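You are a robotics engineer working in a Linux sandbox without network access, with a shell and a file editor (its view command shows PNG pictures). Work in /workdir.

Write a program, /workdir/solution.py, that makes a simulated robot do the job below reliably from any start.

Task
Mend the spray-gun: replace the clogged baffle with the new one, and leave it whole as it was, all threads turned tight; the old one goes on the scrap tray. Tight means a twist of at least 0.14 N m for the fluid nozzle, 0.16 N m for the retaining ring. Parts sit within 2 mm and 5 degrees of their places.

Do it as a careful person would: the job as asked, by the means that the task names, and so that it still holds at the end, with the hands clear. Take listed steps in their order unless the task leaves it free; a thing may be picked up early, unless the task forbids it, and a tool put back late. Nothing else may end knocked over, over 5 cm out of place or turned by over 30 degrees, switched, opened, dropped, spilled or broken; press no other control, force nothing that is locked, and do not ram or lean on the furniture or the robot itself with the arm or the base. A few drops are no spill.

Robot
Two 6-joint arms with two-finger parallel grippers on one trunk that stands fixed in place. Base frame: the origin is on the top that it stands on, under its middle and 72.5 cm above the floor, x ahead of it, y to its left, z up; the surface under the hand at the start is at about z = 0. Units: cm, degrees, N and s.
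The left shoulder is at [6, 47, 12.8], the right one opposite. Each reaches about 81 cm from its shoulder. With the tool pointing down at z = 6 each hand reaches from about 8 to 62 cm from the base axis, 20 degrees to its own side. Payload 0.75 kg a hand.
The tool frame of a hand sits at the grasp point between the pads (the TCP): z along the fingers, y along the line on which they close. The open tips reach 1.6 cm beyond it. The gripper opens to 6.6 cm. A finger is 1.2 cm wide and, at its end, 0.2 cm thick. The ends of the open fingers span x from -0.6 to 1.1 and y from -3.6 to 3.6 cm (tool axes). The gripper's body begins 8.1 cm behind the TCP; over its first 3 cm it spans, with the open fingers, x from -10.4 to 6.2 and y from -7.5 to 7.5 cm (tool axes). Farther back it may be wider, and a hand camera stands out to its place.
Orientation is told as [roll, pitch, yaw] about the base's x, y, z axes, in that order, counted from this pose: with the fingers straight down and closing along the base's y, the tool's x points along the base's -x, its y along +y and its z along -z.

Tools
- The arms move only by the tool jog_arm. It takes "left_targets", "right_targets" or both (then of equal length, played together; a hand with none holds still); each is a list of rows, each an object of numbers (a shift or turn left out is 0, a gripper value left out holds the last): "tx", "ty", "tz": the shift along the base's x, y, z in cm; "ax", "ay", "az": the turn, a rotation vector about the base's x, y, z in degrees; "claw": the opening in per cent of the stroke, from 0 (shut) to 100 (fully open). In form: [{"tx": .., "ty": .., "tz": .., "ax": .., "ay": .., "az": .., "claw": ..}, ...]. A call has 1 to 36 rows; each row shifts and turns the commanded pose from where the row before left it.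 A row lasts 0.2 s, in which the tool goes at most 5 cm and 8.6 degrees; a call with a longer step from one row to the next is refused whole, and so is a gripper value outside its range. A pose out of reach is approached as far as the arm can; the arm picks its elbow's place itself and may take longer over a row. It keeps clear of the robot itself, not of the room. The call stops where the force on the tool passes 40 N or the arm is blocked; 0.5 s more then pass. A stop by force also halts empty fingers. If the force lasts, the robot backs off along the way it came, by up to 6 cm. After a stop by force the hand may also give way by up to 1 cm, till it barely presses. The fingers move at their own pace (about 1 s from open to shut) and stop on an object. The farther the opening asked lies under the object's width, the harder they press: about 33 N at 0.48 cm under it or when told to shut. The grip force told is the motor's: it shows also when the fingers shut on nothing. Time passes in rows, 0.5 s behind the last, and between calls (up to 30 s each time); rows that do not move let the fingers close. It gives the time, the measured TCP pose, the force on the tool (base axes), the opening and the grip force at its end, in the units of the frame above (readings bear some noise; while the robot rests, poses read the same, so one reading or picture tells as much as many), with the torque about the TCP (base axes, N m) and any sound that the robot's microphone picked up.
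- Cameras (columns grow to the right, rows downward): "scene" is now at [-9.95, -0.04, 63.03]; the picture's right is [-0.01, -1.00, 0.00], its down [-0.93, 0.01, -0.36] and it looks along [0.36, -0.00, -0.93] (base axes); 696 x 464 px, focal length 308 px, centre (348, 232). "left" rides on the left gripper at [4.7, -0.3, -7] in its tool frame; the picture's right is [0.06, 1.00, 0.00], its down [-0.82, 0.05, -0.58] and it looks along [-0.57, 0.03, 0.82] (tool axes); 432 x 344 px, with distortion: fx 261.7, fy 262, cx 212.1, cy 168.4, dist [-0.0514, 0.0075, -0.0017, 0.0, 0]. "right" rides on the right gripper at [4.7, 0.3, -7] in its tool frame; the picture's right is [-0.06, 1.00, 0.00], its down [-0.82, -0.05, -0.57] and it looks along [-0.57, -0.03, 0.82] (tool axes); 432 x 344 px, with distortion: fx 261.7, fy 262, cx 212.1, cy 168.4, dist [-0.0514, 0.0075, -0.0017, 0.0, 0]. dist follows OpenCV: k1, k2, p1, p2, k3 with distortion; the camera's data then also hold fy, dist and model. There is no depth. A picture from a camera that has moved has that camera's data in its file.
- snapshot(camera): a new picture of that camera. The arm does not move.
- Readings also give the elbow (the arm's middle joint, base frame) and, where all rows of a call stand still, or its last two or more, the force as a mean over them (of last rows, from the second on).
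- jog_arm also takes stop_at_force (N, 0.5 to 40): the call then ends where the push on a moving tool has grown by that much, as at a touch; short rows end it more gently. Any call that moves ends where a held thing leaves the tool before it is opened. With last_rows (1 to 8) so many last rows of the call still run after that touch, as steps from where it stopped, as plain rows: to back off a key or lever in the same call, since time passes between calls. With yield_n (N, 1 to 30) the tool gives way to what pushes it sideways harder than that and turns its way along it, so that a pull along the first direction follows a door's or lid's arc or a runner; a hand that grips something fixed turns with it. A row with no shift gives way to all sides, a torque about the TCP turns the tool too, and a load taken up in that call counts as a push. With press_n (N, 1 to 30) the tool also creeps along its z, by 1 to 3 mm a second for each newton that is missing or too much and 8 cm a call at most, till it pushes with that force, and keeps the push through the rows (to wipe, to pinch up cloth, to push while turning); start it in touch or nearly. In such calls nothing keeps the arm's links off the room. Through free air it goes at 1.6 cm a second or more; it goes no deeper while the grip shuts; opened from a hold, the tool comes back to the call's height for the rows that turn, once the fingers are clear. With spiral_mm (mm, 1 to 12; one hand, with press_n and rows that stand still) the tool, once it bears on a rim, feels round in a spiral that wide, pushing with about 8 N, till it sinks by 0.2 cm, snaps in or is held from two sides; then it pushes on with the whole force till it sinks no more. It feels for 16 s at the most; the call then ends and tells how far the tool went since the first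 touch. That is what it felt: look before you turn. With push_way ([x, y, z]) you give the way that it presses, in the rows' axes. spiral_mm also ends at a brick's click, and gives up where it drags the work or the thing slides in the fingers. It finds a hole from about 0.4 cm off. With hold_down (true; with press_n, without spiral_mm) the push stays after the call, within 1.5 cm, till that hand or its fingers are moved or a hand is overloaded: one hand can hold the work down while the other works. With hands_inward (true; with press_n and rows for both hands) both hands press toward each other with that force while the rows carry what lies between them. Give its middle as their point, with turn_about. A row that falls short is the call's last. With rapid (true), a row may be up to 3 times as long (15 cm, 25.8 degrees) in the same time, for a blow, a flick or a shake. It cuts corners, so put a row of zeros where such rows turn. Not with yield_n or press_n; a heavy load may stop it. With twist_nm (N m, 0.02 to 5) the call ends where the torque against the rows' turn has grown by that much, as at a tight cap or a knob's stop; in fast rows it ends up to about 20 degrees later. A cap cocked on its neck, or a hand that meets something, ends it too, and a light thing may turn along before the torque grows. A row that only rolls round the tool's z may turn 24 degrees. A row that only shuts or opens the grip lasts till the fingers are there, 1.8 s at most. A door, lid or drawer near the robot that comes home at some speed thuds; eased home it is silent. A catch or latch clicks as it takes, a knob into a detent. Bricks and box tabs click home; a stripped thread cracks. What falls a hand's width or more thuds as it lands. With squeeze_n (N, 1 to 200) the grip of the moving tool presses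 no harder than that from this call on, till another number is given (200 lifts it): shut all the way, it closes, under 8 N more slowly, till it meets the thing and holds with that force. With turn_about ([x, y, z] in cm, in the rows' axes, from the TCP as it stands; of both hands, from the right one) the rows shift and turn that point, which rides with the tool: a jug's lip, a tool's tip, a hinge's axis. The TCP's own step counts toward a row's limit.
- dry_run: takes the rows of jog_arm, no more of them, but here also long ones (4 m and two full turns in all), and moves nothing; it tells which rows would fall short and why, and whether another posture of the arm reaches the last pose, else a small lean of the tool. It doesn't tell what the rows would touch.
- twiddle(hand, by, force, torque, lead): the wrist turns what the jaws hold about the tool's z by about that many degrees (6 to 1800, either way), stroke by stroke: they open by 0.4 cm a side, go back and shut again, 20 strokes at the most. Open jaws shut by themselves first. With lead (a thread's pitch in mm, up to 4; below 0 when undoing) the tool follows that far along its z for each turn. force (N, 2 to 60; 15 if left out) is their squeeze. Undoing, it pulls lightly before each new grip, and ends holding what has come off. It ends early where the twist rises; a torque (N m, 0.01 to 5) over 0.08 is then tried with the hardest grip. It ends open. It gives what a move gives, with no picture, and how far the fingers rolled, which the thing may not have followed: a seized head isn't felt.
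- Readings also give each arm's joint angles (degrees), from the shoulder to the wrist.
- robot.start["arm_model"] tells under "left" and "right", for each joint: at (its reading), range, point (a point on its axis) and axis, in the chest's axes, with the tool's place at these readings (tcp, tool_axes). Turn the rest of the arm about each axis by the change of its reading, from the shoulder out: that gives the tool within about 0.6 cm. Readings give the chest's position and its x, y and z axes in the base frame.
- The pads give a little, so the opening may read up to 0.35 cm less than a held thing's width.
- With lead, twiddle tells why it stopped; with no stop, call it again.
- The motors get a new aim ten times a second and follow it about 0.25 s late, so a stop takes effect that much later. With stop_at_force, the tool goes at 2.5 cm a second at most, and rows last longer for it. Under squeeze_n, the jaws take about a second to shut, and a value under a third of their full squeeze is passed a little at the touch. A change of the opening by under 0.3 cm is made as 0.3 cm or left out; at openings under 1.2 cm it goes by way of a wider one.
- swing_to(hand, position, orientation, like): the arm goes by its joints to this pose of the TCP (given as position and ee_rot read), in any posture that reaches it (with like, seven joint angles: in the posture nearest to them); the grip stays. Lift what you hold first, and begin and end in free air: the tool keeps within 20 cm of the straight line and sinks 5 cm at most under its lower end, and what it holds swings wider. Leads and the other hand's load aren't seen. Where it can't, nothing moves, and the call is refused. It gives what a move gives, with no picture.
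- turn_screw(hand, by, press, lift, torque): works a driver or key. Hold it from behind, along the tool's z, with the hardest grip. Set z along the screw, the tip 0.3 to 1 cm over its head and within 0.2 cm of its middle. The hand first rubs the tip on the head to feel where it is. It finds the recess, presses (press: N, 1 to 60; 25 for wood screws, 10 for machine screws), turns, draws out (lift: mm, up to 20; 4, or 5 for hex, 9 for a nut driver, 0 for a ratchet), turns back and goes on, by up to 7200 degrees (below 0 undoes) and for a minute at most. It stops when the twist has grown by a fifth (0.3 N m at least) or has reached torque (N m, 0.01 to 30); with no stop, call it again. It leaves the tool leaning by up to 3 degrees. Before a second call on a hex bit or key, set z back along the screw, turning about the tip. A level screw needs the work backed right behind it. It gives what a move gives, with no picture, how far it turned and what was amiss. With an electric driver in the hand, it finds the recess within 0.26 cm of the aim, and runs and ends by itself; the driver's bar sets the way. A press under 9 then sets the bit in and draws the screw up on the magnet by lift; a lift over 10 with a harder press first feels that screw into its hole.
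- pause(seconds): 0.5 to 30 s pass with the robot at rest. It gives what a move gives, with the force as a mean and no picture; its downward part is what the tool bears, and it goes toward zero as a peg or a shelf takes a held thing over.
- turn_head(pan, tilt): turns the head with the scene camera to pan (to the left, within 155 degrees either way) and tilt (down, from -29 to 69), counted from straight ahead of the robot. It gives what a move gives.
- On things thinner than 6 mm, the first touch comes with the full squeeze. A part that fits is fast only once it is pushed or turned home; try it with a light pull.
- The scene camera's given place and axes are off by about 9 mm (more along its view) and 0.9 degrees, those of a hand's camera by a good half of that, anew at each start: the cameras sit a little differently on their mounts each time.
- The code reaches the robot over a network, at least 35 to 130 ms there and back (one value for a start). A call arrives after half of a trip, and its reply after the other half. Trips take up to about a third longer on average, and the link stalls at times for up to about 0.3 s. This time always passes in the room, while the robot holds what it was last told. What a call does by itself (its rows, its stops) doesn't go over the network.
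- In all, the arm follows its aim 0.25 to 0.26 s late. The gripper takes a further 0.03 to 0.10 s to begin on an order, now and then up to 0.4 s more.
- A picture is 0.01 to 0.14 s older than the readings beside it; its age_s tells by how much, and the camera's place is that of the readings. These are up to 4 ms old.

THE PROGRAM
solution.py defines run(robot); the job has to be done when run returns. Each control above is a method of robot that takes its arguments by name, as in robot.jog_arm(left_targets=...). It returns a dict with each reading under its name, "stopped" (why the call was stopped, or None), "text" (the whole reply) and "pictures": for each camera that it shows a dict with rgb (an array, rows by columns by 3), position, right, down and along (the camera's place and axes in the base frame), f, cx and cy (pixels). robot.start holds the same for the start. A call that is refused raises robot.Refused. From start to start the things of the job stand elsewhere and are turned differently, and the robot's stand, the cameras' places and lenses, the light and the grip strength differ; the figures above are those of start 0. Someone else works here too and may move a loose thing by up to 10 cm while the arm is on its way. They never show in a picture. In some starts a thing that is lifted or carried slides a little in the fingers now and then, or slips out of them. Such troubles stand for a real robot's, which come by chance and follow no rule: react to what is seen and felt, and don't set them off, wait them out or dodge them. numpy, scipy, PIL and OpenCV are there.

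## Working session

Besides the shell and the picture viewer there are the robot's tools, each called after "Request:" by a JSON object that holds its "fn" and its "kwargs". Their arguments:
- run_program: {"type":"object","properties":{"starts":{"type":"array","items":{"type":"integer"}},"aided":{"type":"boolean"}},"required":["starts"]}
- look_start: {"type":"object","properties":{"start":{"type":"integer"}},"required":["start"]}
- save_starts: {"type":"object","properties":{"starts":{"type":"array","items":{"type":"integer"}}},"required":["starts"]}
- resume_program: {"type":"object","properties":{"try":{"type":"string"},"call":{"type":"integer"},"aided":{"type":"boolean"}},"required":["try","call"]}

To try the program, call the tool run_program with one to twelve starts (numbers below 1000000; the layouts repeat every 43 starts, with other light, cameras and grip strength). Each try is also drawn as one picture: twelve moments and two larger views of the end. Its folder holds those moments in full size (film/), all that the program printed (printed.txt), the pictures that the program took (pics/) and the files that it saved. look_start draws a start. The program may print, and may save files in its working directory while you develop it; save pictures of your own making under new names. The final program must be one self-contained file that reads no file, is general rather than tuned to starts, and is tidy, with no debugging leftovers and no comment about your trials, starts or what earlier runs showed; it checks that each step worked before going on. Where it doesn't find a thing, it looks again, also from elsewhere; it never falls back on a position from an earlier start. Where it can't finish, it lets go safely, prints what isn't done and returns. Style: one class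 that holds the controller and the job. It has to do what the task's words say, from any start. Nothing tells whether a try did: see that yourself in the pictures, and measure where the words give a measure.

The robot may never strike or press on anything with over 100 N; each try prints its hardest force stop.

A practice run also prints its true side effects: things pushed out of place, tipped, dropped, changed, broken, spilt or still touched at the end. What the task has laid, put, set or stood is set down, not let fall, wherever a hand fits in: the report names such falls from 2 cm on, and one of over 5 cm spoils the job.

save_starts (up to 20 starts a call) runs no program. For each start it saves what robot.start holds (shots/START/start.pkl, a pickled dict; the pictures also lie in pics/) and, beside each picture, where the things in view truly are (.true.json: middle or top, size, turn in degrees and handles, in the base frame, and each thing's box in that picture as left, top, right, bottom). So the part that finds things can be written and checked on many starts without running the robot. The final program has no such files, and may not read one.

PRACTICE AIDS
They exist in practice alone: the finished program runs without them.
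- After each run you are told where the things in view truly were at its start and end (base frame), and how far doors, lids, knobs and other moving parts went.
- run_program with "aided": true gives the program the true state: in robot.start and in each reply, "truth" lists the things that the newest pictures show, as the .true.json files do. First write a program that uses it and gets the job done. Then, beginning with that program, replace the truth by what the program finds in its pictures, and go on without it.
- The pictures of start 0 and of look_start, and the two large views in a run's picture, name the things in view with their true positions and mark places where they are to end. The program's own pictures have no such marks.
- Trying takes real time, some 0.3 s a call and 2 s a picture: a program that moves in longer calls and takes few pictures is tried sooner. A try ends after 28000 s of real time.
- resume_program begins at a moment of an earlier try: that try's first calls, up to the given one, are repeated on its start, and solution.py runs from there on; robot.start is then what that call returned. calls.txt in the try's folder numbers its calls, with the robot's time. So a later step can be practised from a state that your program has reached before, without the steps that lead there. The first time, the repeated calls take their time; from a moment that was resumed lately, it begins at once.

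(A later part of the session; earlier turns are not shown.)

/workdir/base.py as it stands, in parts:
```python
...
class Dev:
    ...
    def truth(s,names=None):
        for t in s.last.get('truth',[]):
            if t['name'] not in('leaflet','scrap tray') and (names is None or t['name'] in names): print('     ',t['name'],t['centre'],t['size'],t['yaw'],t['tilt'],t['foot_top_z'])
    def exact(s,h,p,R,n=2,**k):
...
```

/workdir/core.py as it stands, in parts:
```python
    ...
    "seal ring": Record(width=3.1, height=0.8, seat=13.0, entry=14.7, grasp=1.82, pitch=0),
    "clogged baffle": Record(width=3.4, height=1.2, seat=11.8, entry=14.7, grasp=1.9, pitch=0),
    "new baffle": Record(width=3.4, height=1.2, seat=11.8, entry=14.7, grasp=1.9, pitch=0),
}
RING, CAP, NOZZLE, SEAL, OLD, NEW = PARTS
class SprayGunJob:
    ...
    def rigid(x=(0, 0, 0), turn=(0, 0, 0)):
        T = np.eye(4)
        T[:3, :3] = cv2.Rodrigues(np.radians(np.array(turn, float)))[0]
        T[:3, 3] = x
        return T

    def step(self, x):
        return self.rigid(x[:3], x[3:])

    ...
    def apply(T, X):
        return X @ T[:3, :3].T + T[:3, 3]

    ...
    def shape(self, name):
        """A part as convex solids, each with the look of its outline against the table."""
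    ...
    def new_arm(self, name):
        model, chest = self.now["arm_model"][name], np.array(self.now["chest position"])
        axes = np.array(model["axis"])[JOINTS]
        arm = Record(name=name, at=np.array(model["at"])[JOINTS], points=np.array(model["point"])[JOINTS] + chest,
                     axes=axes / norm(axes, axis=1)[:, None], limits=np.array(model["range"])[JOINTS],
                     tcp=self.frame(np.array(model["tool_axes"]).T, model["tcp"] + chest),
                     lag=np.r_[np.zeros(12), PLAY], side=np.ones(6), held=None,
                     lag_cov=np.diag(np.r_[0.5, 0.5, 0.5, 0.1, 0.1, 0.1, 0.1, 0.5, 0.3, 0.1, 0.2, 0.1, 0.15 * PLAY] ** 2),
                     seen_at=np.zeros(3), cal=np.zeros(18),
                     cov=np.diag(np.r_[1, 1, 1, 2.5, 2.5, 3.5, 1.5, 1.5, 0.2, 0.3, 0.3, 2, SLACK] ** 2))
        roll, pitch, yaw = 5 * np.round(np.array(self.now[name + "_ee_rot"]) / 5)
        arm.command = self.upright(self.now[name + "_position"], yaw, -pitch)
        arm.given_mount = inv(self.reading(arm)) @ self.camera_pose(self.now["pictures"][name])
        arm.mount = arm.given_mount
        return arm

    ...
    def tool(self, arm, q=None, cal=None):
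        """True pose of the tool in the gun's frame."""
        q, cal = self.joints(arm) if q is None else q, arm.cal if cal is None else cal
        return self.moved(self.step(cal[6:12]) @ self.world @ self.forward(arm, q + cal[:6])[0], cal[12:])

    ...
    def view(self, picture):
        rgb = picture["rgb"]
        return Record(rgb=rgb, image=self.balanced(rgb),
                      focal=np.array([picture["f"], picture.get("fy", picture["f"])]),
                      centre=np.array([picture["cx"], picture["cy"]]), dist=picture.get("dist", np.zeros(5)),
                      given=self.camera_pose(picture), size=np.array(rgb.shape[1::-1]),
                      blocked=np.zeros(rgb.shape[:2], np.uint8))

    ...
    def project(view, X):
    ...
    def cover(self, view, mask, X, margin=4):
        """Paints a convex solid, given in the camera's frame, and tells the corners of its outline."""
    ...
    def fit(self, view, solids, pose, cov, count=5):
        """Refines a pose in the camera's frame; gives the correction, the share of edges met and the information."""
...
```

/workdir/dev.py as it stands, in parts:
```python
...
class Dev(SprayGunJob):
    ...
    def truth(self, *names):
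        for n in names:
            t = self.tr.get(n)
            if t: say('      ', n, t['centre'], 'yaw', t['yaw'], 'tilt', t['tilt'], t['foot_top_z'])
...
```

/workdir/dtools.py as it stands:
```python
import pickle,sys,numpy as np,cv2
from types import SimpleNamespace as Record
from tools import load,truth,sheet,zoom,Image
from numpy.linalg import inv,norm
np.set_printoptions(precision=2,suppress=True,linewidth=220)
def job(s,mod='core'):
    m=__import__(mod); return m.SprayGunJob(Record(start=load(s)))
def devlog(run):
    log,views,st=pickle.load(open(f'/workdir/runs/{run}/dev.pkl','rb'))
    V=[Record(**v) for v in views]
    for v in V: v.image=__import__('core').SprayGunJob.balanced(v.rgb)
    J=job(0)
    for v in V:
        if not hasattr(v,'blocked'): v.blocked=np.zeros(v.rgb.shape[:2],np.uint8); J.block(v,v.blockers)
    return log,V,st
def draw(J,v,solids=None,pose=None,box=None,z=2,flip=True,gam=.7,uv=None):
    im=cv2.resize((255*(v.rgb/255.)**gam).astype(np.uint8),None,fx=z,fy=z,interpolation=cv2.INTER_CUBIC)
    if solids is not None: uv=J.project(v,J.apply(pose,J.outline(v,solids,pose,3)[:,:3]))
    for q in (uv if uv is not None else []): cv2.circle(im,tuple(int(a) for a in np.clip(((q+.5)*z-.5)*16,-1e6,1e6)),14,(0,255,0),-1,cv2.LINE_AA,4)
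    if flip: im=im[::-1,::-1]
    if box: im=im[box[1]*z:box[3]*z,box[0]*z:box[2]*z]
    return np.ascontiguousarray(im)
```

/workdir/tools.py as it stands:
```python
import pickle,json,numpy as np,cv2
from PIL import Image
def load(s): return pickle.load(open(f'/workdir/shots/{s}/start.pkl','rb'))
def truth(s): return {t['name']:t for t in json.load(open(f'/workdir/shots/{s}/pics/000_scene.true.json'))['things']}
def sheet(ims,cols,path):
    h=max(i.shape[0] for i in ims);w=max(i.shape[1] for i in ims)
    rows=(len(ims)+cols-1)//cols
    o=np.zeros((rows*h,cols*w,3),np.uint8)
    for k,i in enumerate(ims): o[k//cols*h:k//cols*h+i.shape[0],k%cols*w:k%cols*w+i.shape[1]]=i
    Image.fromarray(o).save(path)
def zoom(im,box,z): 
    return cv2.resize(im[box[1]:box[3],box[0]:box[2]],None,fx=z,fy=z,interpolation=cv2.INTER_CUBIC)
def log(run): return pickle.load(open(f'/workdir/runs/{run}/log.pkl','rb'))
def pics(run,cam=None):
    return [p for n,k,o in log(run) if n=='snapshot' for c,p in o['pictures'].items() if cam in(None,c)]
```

View /workdir/tmp/a.png

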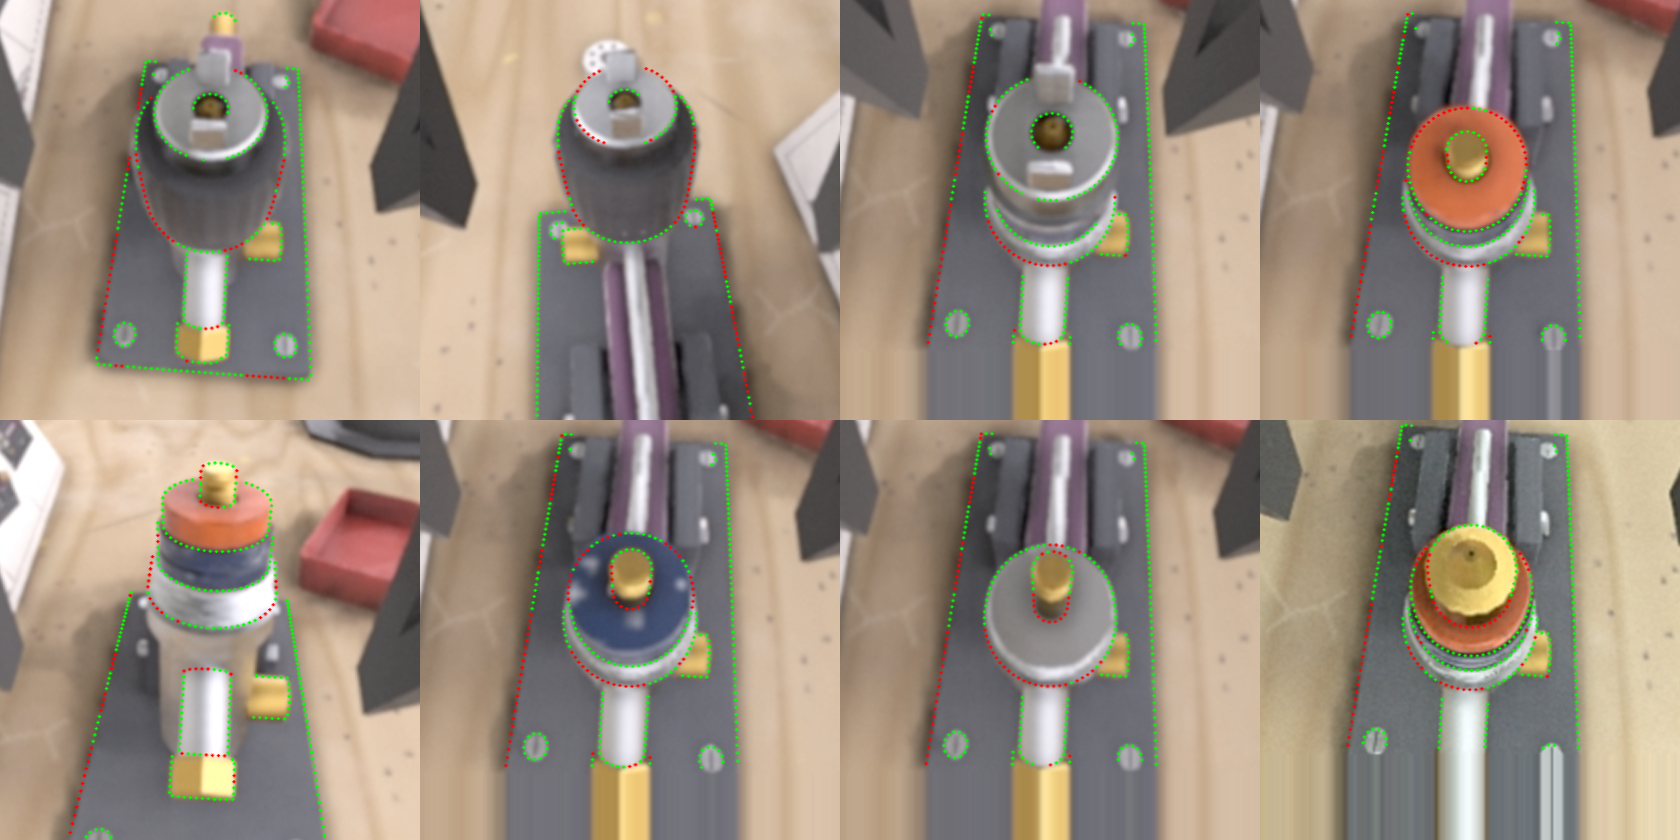

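```bash
cd /workdir && cat > t3.py <<'E'
from dtools import *
ims=[]
for s in range(20):
    J=job(s);v=J.view(J.now['pictures']['scene']);t=truth(s)
    def col(X,r=1):
        u,w=np.round(J.project(v,J.apply(inv(v.given),np.array(X,float)))).astype(int);p=v.image[w-r:w+r+1,u-r:u+r+1].reshape(-1,3).mean(0);return np.r_[p[0],p[1:]/p[0]]
    print(s,'leaf',t['leaflet']['centre'],t['leaflet']['yaw'],'new',t['new baffle']['centre'],t['new baffle']['yaw'],'old yaw',t.get('clogged baffle',{}).get('yaw'),'tray',col(t['scrap tray']['centre']))
    if s in(0,5,8,13,19,16):
        x,y=np.meshgrid(np.arange(65,-15,-.25),np.arange(55,-45,-.25),indexing='ij')
        p=cv2.remap(v.image,J.project(v,J.apply(inv(v.given),np.dstack([x,y,0*x]))).astype(np.float32),None,cv2.INTER_LINEAR)
        L=p[...,0]+.02;ims+=[np.repeat(np.clip(a*255,0,255).astype(np.uint8)[...,None],3,2) for a in(L*.8,)]+[np.clip(np.dstack([.5+p[...,1]/L*.8,.5+0*L,.5-p[...,2]/L*1.2])*255,0,255).astype(np.uint8)]
sheet(ims,4,'tmp/a.png')
print(t['leaflet'],t['scrap tray'])
E
python3 t3.py
```

```text
0 leaf [38.8, 17.1, 13.3] -84.0 new [7.1, 25.7, 0.6] 157.0 old yaw None tray [0.54 1.27 0.15]
1 leaf [40.6, -0.7, 13.3] -85.0 new [21.4, -4.4, 0.6] -42.0 old yaw None tray [0.54 1.21 0.14]
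2 leaf [34.1, 2.0, 13.3] -103.0 new [3.4, 28.2, 0.6] -171.0 old yaw None tray [0.56 1.2  0.14]
3 leaf [43.2, 5.2, 13.3] -83.0 new [18.0, 19.1, 0.6] -115.0 old yaw None tray [0.57 1.16 0.13]
4 leaf [51.1, -2.6, 13.3] -102.0 new [15.2, 19.6, 0.6] 141.0 old yaw None tray [0.53 1.22 0.12]
5 leaf [43.5, 10.2, 13.3] -76.0 new [25.4, 15.9, 0.6] -89.0 old yaw None tray [0.56 1.19 0.11]
6 leaf [48.7, -8.3, 13.3] -83.0 new [26.8, 19.7, 0.6] 67.0 old yaw None tray [0.55 1.18 0.12]
7 leaf [35.6, 8.9, 13.3] -91.0 new [15.5, 31.8, 0.6] 57.0 old yaw None tray [0.59 1.16 0.09]
8 leaf [33.9, 17.1, 13.3] -69.0 new [3.1, 12.7, 0.6] 98.0 old yaw None tray [0.56 1.16 0.11]
9 leaf [45.8, 3.6, 13.3] -94.0 new [28.3, 25.6, 0.6] 179.0 old yaw None tray [0.57 1.16 0.12]
10 leaf [53.3, 11.1, 13.3] -83.0 new [10.1, 14.1, 0.6] 98.0 old yaw None tray [0.56 1.16 0.12]
11 leaf [55.2, 11.7, 13.3] -89.0 new [11.5, 12.3, 0.6] 74.0 old yaw None tray [0.55 1.22 0.15]
12 leaf [62.0, 15.2, 13.3] -93.0 new [30.0, 23.5, 0.6] 52.0 old yaw None tray [0.56 1.28 0.14]
13 leaf [45.2, -3.0, 13.3] -95.0 new [23.1, 16.9, 0.6] 180.0 old yaw None tray [0.54 1.26 0.09]
14 leaf [55.8, 16.2, 13.3] -86.0 new [11.6, 26.6, 0.6] 162.0 old yaw None tray [0.58 1.18 0.12]
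15 leaf [39.5, 12.7, 13.3] -95.0 new [21.4, 27.3, 0.6] -35.0 old yaw None tray [0.54 1.2  0.16]
16 leaf [41.6, 13.8, 13.3] -94.0 new [14.7, 23.3, 0.6] 88.0 old yaw None tray [0.57 1.14 0.12]
17 leaf [51.0, -7.2, 13.3] -94.0 new [22.3, 26.9, 0.6] -168.0 old yaw None tray [0.58 1.12 0.12]
18 leaf [58.4, 12.3, 13.3] -81.0 new [33.5, 13.2, 0.6] 95.0 old yaw None tray [0.57 1.19 0.11]
19 leaf [33.2, 7.2, 13.3] -78.0 new [12.0, 22.0, 0.6] -32.0 old yaw None tray [0.55 1.21 0.11]
{'name': 'leaflet', 'centre': [33.2, 7.2, 13.3], 'size': [42.0, 19.3, 26.5], 'yaw': -78.0, 'tilt': 0, 'foot_top_z': [0.0, 26.5], 'box': [4, 6, 336, 272]} {'name': 'scrap tray', 'centre': [8.8, -23.6, 1.4], 'size': [13.0, 10.0, 2.8], 'yaw': 160.0, 'tilt': 0, 'foot_top_z': [0.0, 2.8], 'box': [383, 192, 442, 259]}
```

View /workdir/tmp/a.png

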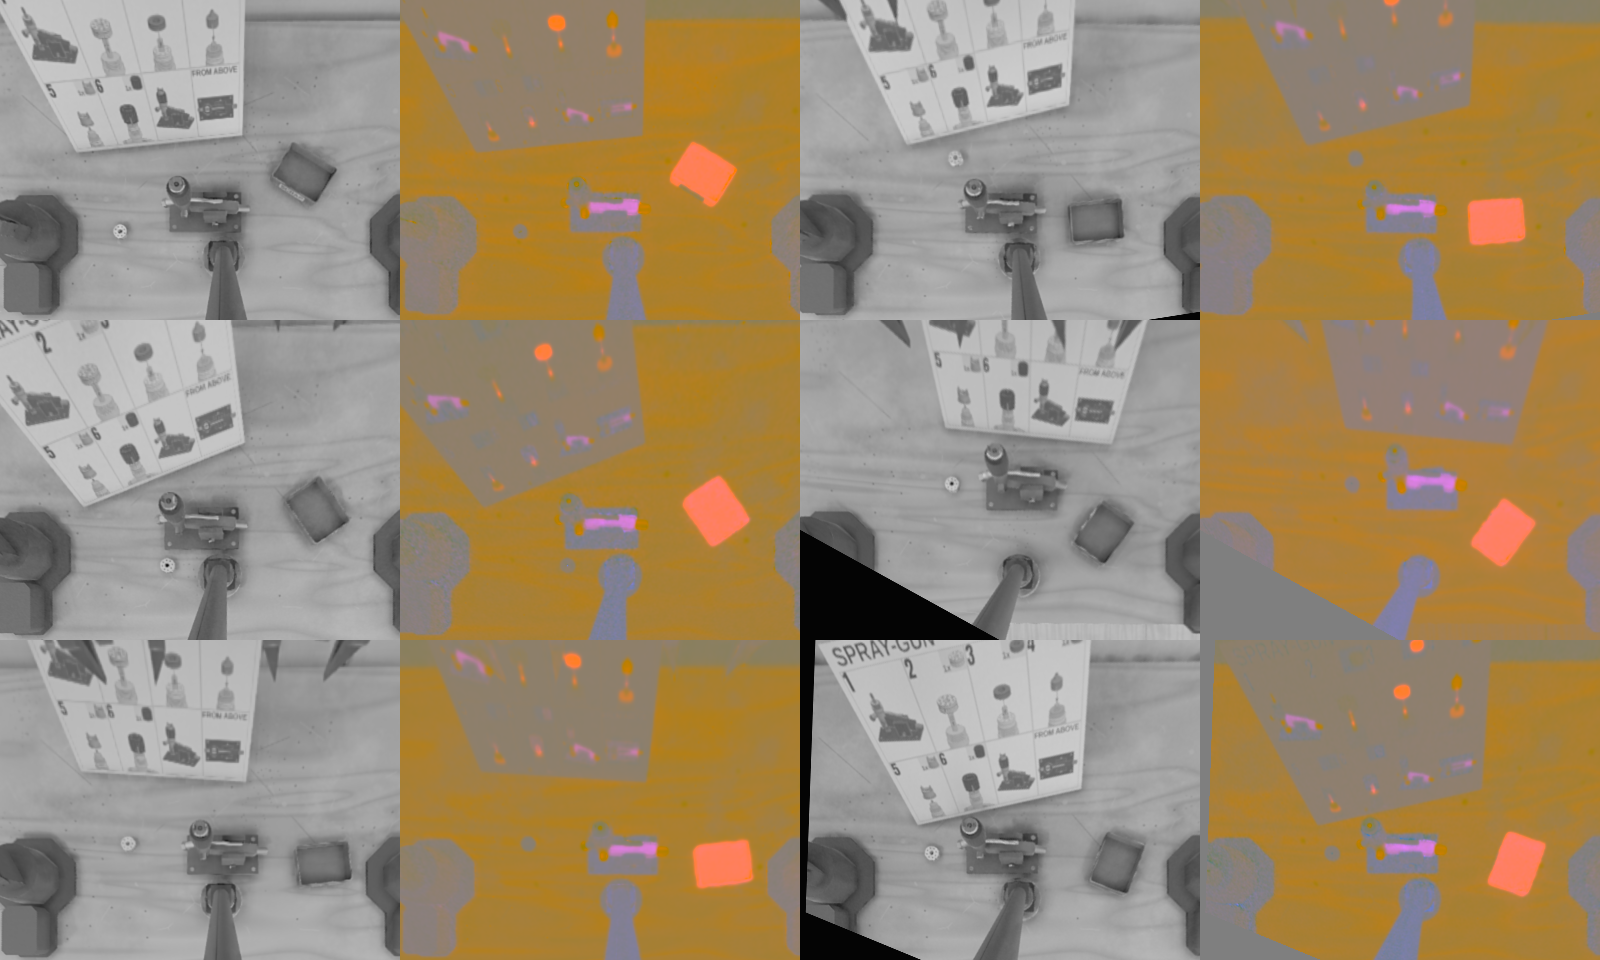

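```bash
cd /workdir && grep -E "lower|hover|pull|lift" runs/012_start6/log.txt | cut -c1-150 | awk '{$1=$1};1' | sed 's/zax.*F \[/F [/' | head -75; python3 -c "
from dtools import *
J=job(0);print(J.left.limits,J.left.at,J.left.points, J.now['head pan, tilt'], J.now.keys())"
```

```text
60 pull t 118.4 p [-0.11 -0.04 14.18] F [-2.3, 2.7, -4.2] Tz 0.0 gap 4.54 32.3
61 pull t 119.1 p [-0. 0.04 14.45] F [-2.2, 3.4, -4.6] Tz 0.01 gap 4.54 33.0
62 pull t 119.9 p [-0.09 0.09 14.59] F [-0.6, 2.9, -4.3] Tz 0.0 gap 4.54 32.9
70 lower 2.85 t 135.3 p [-7.01 20.96 2.82] F [1.5, -1.2, 2.8] Tz -0.02 gap 4.54 32.1
71 lower 2.65 t 136.0 p [-7.02 20.92 2.66] F [1.1, -1.1, 1.9] Tz 0.01 gap 4.54 32.6
72 lower 2.45 t 136.8 p [-7. 20.92 2.52] F [1.2, -0.8, 11.1] Tz 0.04 gap 4.54 33.1
73 lower 2.25 t 137.6 p [-7. 20.91 2.48] F [-0.8, 1.6, 22.7] Tz 0.02 gap 4.54 33.1
74 lower 2.05 t 138.4 p [-7. 20.91 2.48] F [-2.1, 3.8, 27.1] Tz -0.04 gap 4.54 33.0
93 lift t 154.6 p [-0.2 0.2 19.46] F [-2.4, 5.0, -4.0] Tz -0.01 gap 2.88 33.1
100 lower 2.89 t 161.4 p [-6.91 14. 2.95] F [0.8, -0.9, 2.3] Tz -0.05 gap 2.88 33.6
101 lower 2.69 t 162.2 p [-6.93 14.01 2.71] F [0.7, -1.8, 3.6] Tz 0.03 gap 2.88 32.7
102 lower 2.49 t 163.0 p [-6.92 14.01 2.53] F [1.0, -1.1, 2.6] Tz -0.02 gap 2.88 33.3
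103 lower 2.29 t 163.8 p [-6.92 14. 2.39] F [-0.1, 0.5, 8.1] Tz -0.02 gap 2.88 33.1
104 lower 2.09 t 164.5 p [-6.92 13.99 2.36] F [0.7, 1.6, 17.5] Tz 0.04 gap 2.88 33.3
105 lower 1.89 t 165.3 p [-6.9 13.96 2.34] F [-2.1, 2.4, 21.4] Tz -0.02 gap 2.88 33.2
139 pull t 216.2 p [-0.08 0.05 15.85] F [-0.2, 1.9, -10.1] Tz -0.01 gap 1.92 33.1
140 pull t 217.0 p [-0.08 0.05 15.86] F [-0.9, 4.3, -18.7] Tz 0.07 gap 1.92 33.3
149 pull t 233.9 p [-0.12 -0.12 16. ] F [-0.8, 2.5, 0.3] Tz -0.03 gap 1.92 32.7
150 pull t 234.7 p [-0.12 -0.13 16. ] F [-2.9, 4.4, -3.5] Tz 0.01 gap 1.92 33.1
151 pull t 235.4 p [-0.11 -0.12 16.01] F [-0.6, -3.0, -14.7] Tz -0.01 gap 1.92 33.0
159 pull t 251.4 p [-0.08 -0.17 15.98] F [-1.8, -0.9, -9.0] Tz 0.0 gap 1.92 33.2
160 pull t 252.2 p [-0.09 -0.1 16.09] F [-2.4, 2.5, -19.9] Tz 0.04 gap 1.95 32.8
168 pull t 268.4 p [-0.03 0.02 16.38] F [-4.5, 8.5, -0.6] Tz -0.02 gap 1.95 32.9
169 pull t 269.1 p [ 0. -0.02 16.72] F [-4.0, 7.3, -4.0] Tz 0.01 gap 1.95 33.1
170 pull t 269.9 p [ 0. -0.02 16.93] F [-5.4, 8.5, -4.6] Tz 0.01 gap 1.95 32.8
180 lower 2.40 t 286.6 p [ 0.04 25.96 2.45] F [1.4, -0.6, 3.1] Tz -0.01 gap 1.95 32.5
181 lower 2.20 t 287.4 p [-0.03 26.01 2.19] F [1.2, -0.9, 3.0] Tz 0.02 gap 1.95 32.4
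182 lower 2.00 t 288.2 p [-0.05 26.01 2.02] F [0.9, -0.5, 4.3] Tz 0.0 gap 1.95 33.0
183 lower 1.80 t 289.0 p [-0.02 26.02 1.95] F [-2.1, -1.4, 11.5] Tz 0.0 gap 1.95 33.2
184 lower 1.60 t 289.7 p [-0.02 26.02 1.93] F [-5.7, 3.5, 22.3] Tz 0.01 gap 1.95 32.5
185 lower 1.40 t 290.5 p [ 0.07 25.97 1.82] F [-5.5, 3.7, 22.5] Tz -0.03 gap 1.95 32.2
212 lift t 318.5 p [-0.01 -0.07 18.27] F [-4.6, 7.8, -3.2] Tz 0.02 gap 2.98 33.3
220 lower 2.26 t 326.2 p [ 0.09 20.05 2.25] F [-0.1, -1.9, 3.3] Tz 0.0 gap 2.98 33.0
221 lower 2.06 t 327.0 p [ 0.08 20.09 2.04] F [0.9, -1.4, 2.8] Tz -0.01 gap 2.98 33.2
222 lower 1.86 t 327.8 p [ 0.09 20.09 1.87] F [1.0, -0.6, 3.2] Tz 0.0 gap 2.98 33.2
223 lower 1.66 t 328.6 p [ 0.1 20.06 1.78] F [-1.6, 0.8, 8.6] Tz -0.03 gap 2.98 32.3
224 lower 1.46 t 329.3 p [ 0.12 20.04 1.77] F [-3.1, 0.8, 15.2] Tz -0.05 gap 2.98 33.1
225 lower 1.26 t 330.1 p [ 0.22 19.96 1.77] F [-1.8, 1.1, 19.7] Tz -0.03 gap 2.98 33.4
249 lift t 355.6 p [-0.07 0.11 17.07] F [-0.8, 3.2, -4.5] Tz -0.02 gap 3.26 32.7
257 lower 2.43 t 363.9 p [-8.02 27.06 2.33] F [-2.9, 2.1, 2.3] Tz 0.01 gap 3.26 33.1
258 lower 2.23 t 364.7 p [-7.9 26.95 2.22] F [1.3, 0.9, 3.0] Tz -0.01 gap 3.26 33.1
259 lower 2.03 t 365.7 p [-8.02 26.85 1.89] F [-1.0, -0.7, 2.0] Tz 0.0 gap 3.26 33.4
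260 lower 1.83 t 366.5 p [-7.97 26.8 1.91] F [2.7, -4.7, -1.7] Tz -0.04 gap 3.26 32.7
261 lower 1.63 t 367.2 p [-7.9 26.85 1.8 ] F [-0.1, -0.4, 14.2] Tz -0.02 gap 3.26 33.1
262 lower 1.43 t 368.0 p [-7.9 26.86 1.79] F [-4.8, 2.5, 21.3] Tz -0.11 gap 3.26 33.0
300 hover t 414.0 p [ 0.02 0. 17.11] F [-0.1, -1.1, -1.5] Tz 0.01 gap 0.0 25.6
301 lower 16.86 t 414.9 p [-0.01 0.1 16.76] F [5.2, -10.3, 2.2] Tz -0.05 gap 0.0 25.7
302 lower 16.61 t 415.7 p [-0.04 0. 16.56] F [2.5, -1.9, 8.8] Tz -0.01 gap 0.0 25.5
303 lower 16.36 t 416.4 p [-0.04 0. 16.56] F [2.0, -6.1, 12.8] Tz 0.02 gap 0.0 26.1
304 lower 16.11 t 417.3 p [-0.05 0.01 16.56] F [0.5, -3.2, 15.2] Tz -0.01 gap 0.0 25.7
305 lower 15.86 t 418.3 p [-0.05 0.02 16.56] F [1.5, -3.1, 16.8] Tz 0.01 gap 0.0 26.2
331 hover t 441.2 p [ 0.02 -0.03 17.12] F [1.9, -2.8, -1.2] Tz -0.02 gap 2.98 33.0
332 lower 16.87 t 442.1 p [ 0.09 0.06 17.05] F [-1.4, 1.0, 0.6] Tz 0.04 gap 2.98 33.3
333 lower 16.62 t 442.8 p [ 0.07 0.15 16.7 ] F [1.7, -2.9, 3.4] Tz 0.02 gap 2.98 32.6
334 lower 16.37 t 443.6 p [ 0.06 0.15 16.57] F [3.5, -5.0, 13.1] Tz -0.06 gap 2.98 33.6
335 lower 16.12 t 444.4 p [ 0.06 0.15 16.58] F [3.5, -6.1, 14.0] Tz 0.04 gap 2.98 32.8
363 hover t 468.8 p [ 0.02 -0.01 17.13] F [1.9, -4.2, -0.1] Tz 0.02 gap 1.92 33.8
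364 lower 16.88 t 469.7 p [-0.03 0.19 16.8 ] F [2.0, -3.4, 2.2] Tz 0.01 gap 1.92 33.0
365 lower 16.63 t 470.5 p [-0. 0.04 16.74] F [-2.1, 6.0, -0.9] Tz -0.04 gap 1.92 32.9
366 lower 16.38 t 471.2 p [ 0.05 -0.03 16.52] F [1.5, -1.8, 3.7] Tz 0.01 gap 1.92 32.5
367 lower 16.13 t 472.0 p [-0.02 -0.06 16.39] F [0.0, -0.9, 5.8] Tz -0.02 gap 1.92 33.3
368 lower 15.88 t 472.8 p [-0.1 -0.12 16.08] F [2.1, -3.8, 10.2] Tz -0.01 gap 1.92 32.7
369 lower 15.63 t 473.6 p [-0.1 -0.12 16.08] F [-0.3, -2.1, 10.8] Tz -0.06 gap 1.92 33.2
370 lower 15.38 t 474.4 p [-0.1 -0.13 16.07] F [2.0, -7.0, 15.5] Tz -0.06 gap 1.92 33.3
[[-175.  175.]
 [-104.   70.]
 [   2.  178.]
 [-175.  175.]
 [-105.  126.]
 [-175.  175.]] [ 24.27  -6.47  79.63   0.01 107.32  24.19] [[ 6.   46.99  8.02]
 [ 6.   46.99 12.82]
 [ 8.31 45.95 43.3 ]
 [25.76 38.08 49.1 ]
 [34.49 34.15 52.  ]
 [34.41 34.18 41.52]] [-0.4, 68.8] dict_keys(['stopped', 'text', 'time_s', 'left_position', 'left_ee_rot', 'left_ft_force', 'left_torque', 'left_finger_gap', 'left_grasp_force', 'left_joint angles', 'left_elbow', 'right_position', 'right_ee_rot', 'right_ft_force', 'right_torque', 'right_finger_gap', 'right_grasp_force', 'right_joint angles', 'right_elbow', 'chest position', 'chest axes', 'head pan, tilt', 'pictures', 'arm_model'])
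```

```bash
cd /workdir && cat > t4.py <<'E'
from dtools import *
from core import *
D={s:devlog(r)[1] for s,r in((6,'012_start6'),(12,'009_start12'))};J=job(6)
for name,s,i in((RING,6,20),(RING,12,17),(CAP,6,30),(CAP,12,30),(NOZZLE,6,43),(NOZZLE,6,90),(SEAL,6,56),(SEAL,6,82),(OLD,6,69),(NEW,6,74)):
    v=D[s][i];P=inv(v.tool@v.mount)@J.rigid((*v.tool[:2,3],0));x,sc,_=J.fit(v,J.shape(name),P,np.diag(np.array([.6,.6,.2,.5,.5,15])**2))
    m=np.zeros_like(v.blocked);J.cover(v,m,J.apply(P@J.step(x),J.shape(name)[0][0]),1);p=v.image[m>0];c=np.c_[p[:,0],p[:,1:]/p[:,:1]]
    print(name,s,round(sc,2),x,np.percentile(c,[20,50,80],axis=0).T.round(2).tolist())
for s in range(20):
    J=job(s);v=J.view(J.now['pictures']['scene']);t=truth(s)['new baffle']
    b=t['box'];p=v.image[b[1]+3:b[3]-3,b[0]+3:b[2]-3].reshape(-1,3);c=np.c_[p[:,0],p[:,1:]/p[:,:1]];print(s,np.median(c,0),end=' ')
E
python3 t4.py
```

```text
retaining ring 6 0.7 [-0.02 -0.01  0.03 -0.06  0.09  0.68] [[0.07, 0.48, 0.52], [0.05, 0.12, 0.33], [-0.03, 0.04, 0.36]]
retaining ring 12 0.73 [-0.29  0.21  0.15 -0.33  0.11  1.28] [[0.09, 0.48, 0.53], [0.03, 0.1, 0.29], [-0.05, 0.03, 0.37]]
air cap 6 0.57 [ 0.43 -0.16 -0.05 -0.29  0.14  1.29] [[0.55, 0.64, 0.71], [0.01, 0.03, 0.09], [-0.01, 0.02, 0.09]]
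air cap 12 0.63 [-0.16 -0.1  -0.17 -0.33 -0.1  14.7 ] [[0.54, 0.65, 0.72], [0.02, 0.03, 0.09], [0.0, 0.03, 0.11]]
fluid nozzle 6 0.76 [-0.01  0.01 -0.11 -0.07  0.02  1.16] [[0.57, 0.65, 0.8], [0.29, 0.33, 0.46], [0.6, 0.67, 0.82]]
fluid nozzle 6 0.76 [-0.04  0.17 -0.08 -0.07  0.03 -3.97] [[0.59, 0.65, 0.8], [0.28, 0.32, 0.44], [0.57, 0.66, 0.81]]
seal ring 6 0.69 [ 0.27  0.14  0.09 -0.02 -0.    0.62] [[0.61, 0.67, 0.68], [0.85, 0.94, 0.99], [0.42, 0.48, 0.54]]
seal ring 6 0.69 [-0.14  0.3  -0.1   0.03 -0.01 -9.86] [[0.61, 0.67, 0.68], [0.84, 0.95, 1.0], [0.42, 0.47, 0.54]]
clogged baffle 6 0.65 [ 0.06  0.01  0.02  0.02 -0.02 -2.26] [[0.47, 0.48, 0.54], [-0.22, -0.16, 0.0], [-0.47, -0.41, -0.14]]
new baffle 6 0.82 [-0.61  0.09 -0.04  0.02  0.08 21.76] [[0.78, 0.97, 1.01], [0.02, 0.02, 0.05], [0.0, 0.0, 0.02]]
0 [0.92 0.07 0.05] 1 [0.7  0.07 0.07] 2 [0.95 0.01 0.05] 3 [0.96 0.07 0.04] 4 [0.94 0.07 0.04] 5 [0.86 0.04 0.02] 6 [0.83 0.07 0.04] 7 [0.89 0.05 0.02] 8 [0.89 0.07 0.07] 9 [0.87 0.06 0.05] 10 [0.96 0.05 0.03] 11 [0.87 0.07 0.06] 12 [0.93 0.12 0.05] 13 [0.89 0.07 0.01] 14 [0.94 0.05 0.04] 15 [0.86 0.07 0.08] 16 [0.88 0.05 0.05] 17 [0.89 0.06 0.05] 18 [0.87 0.06 0.04] 19 [0.89 0.05 0.04] 
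```

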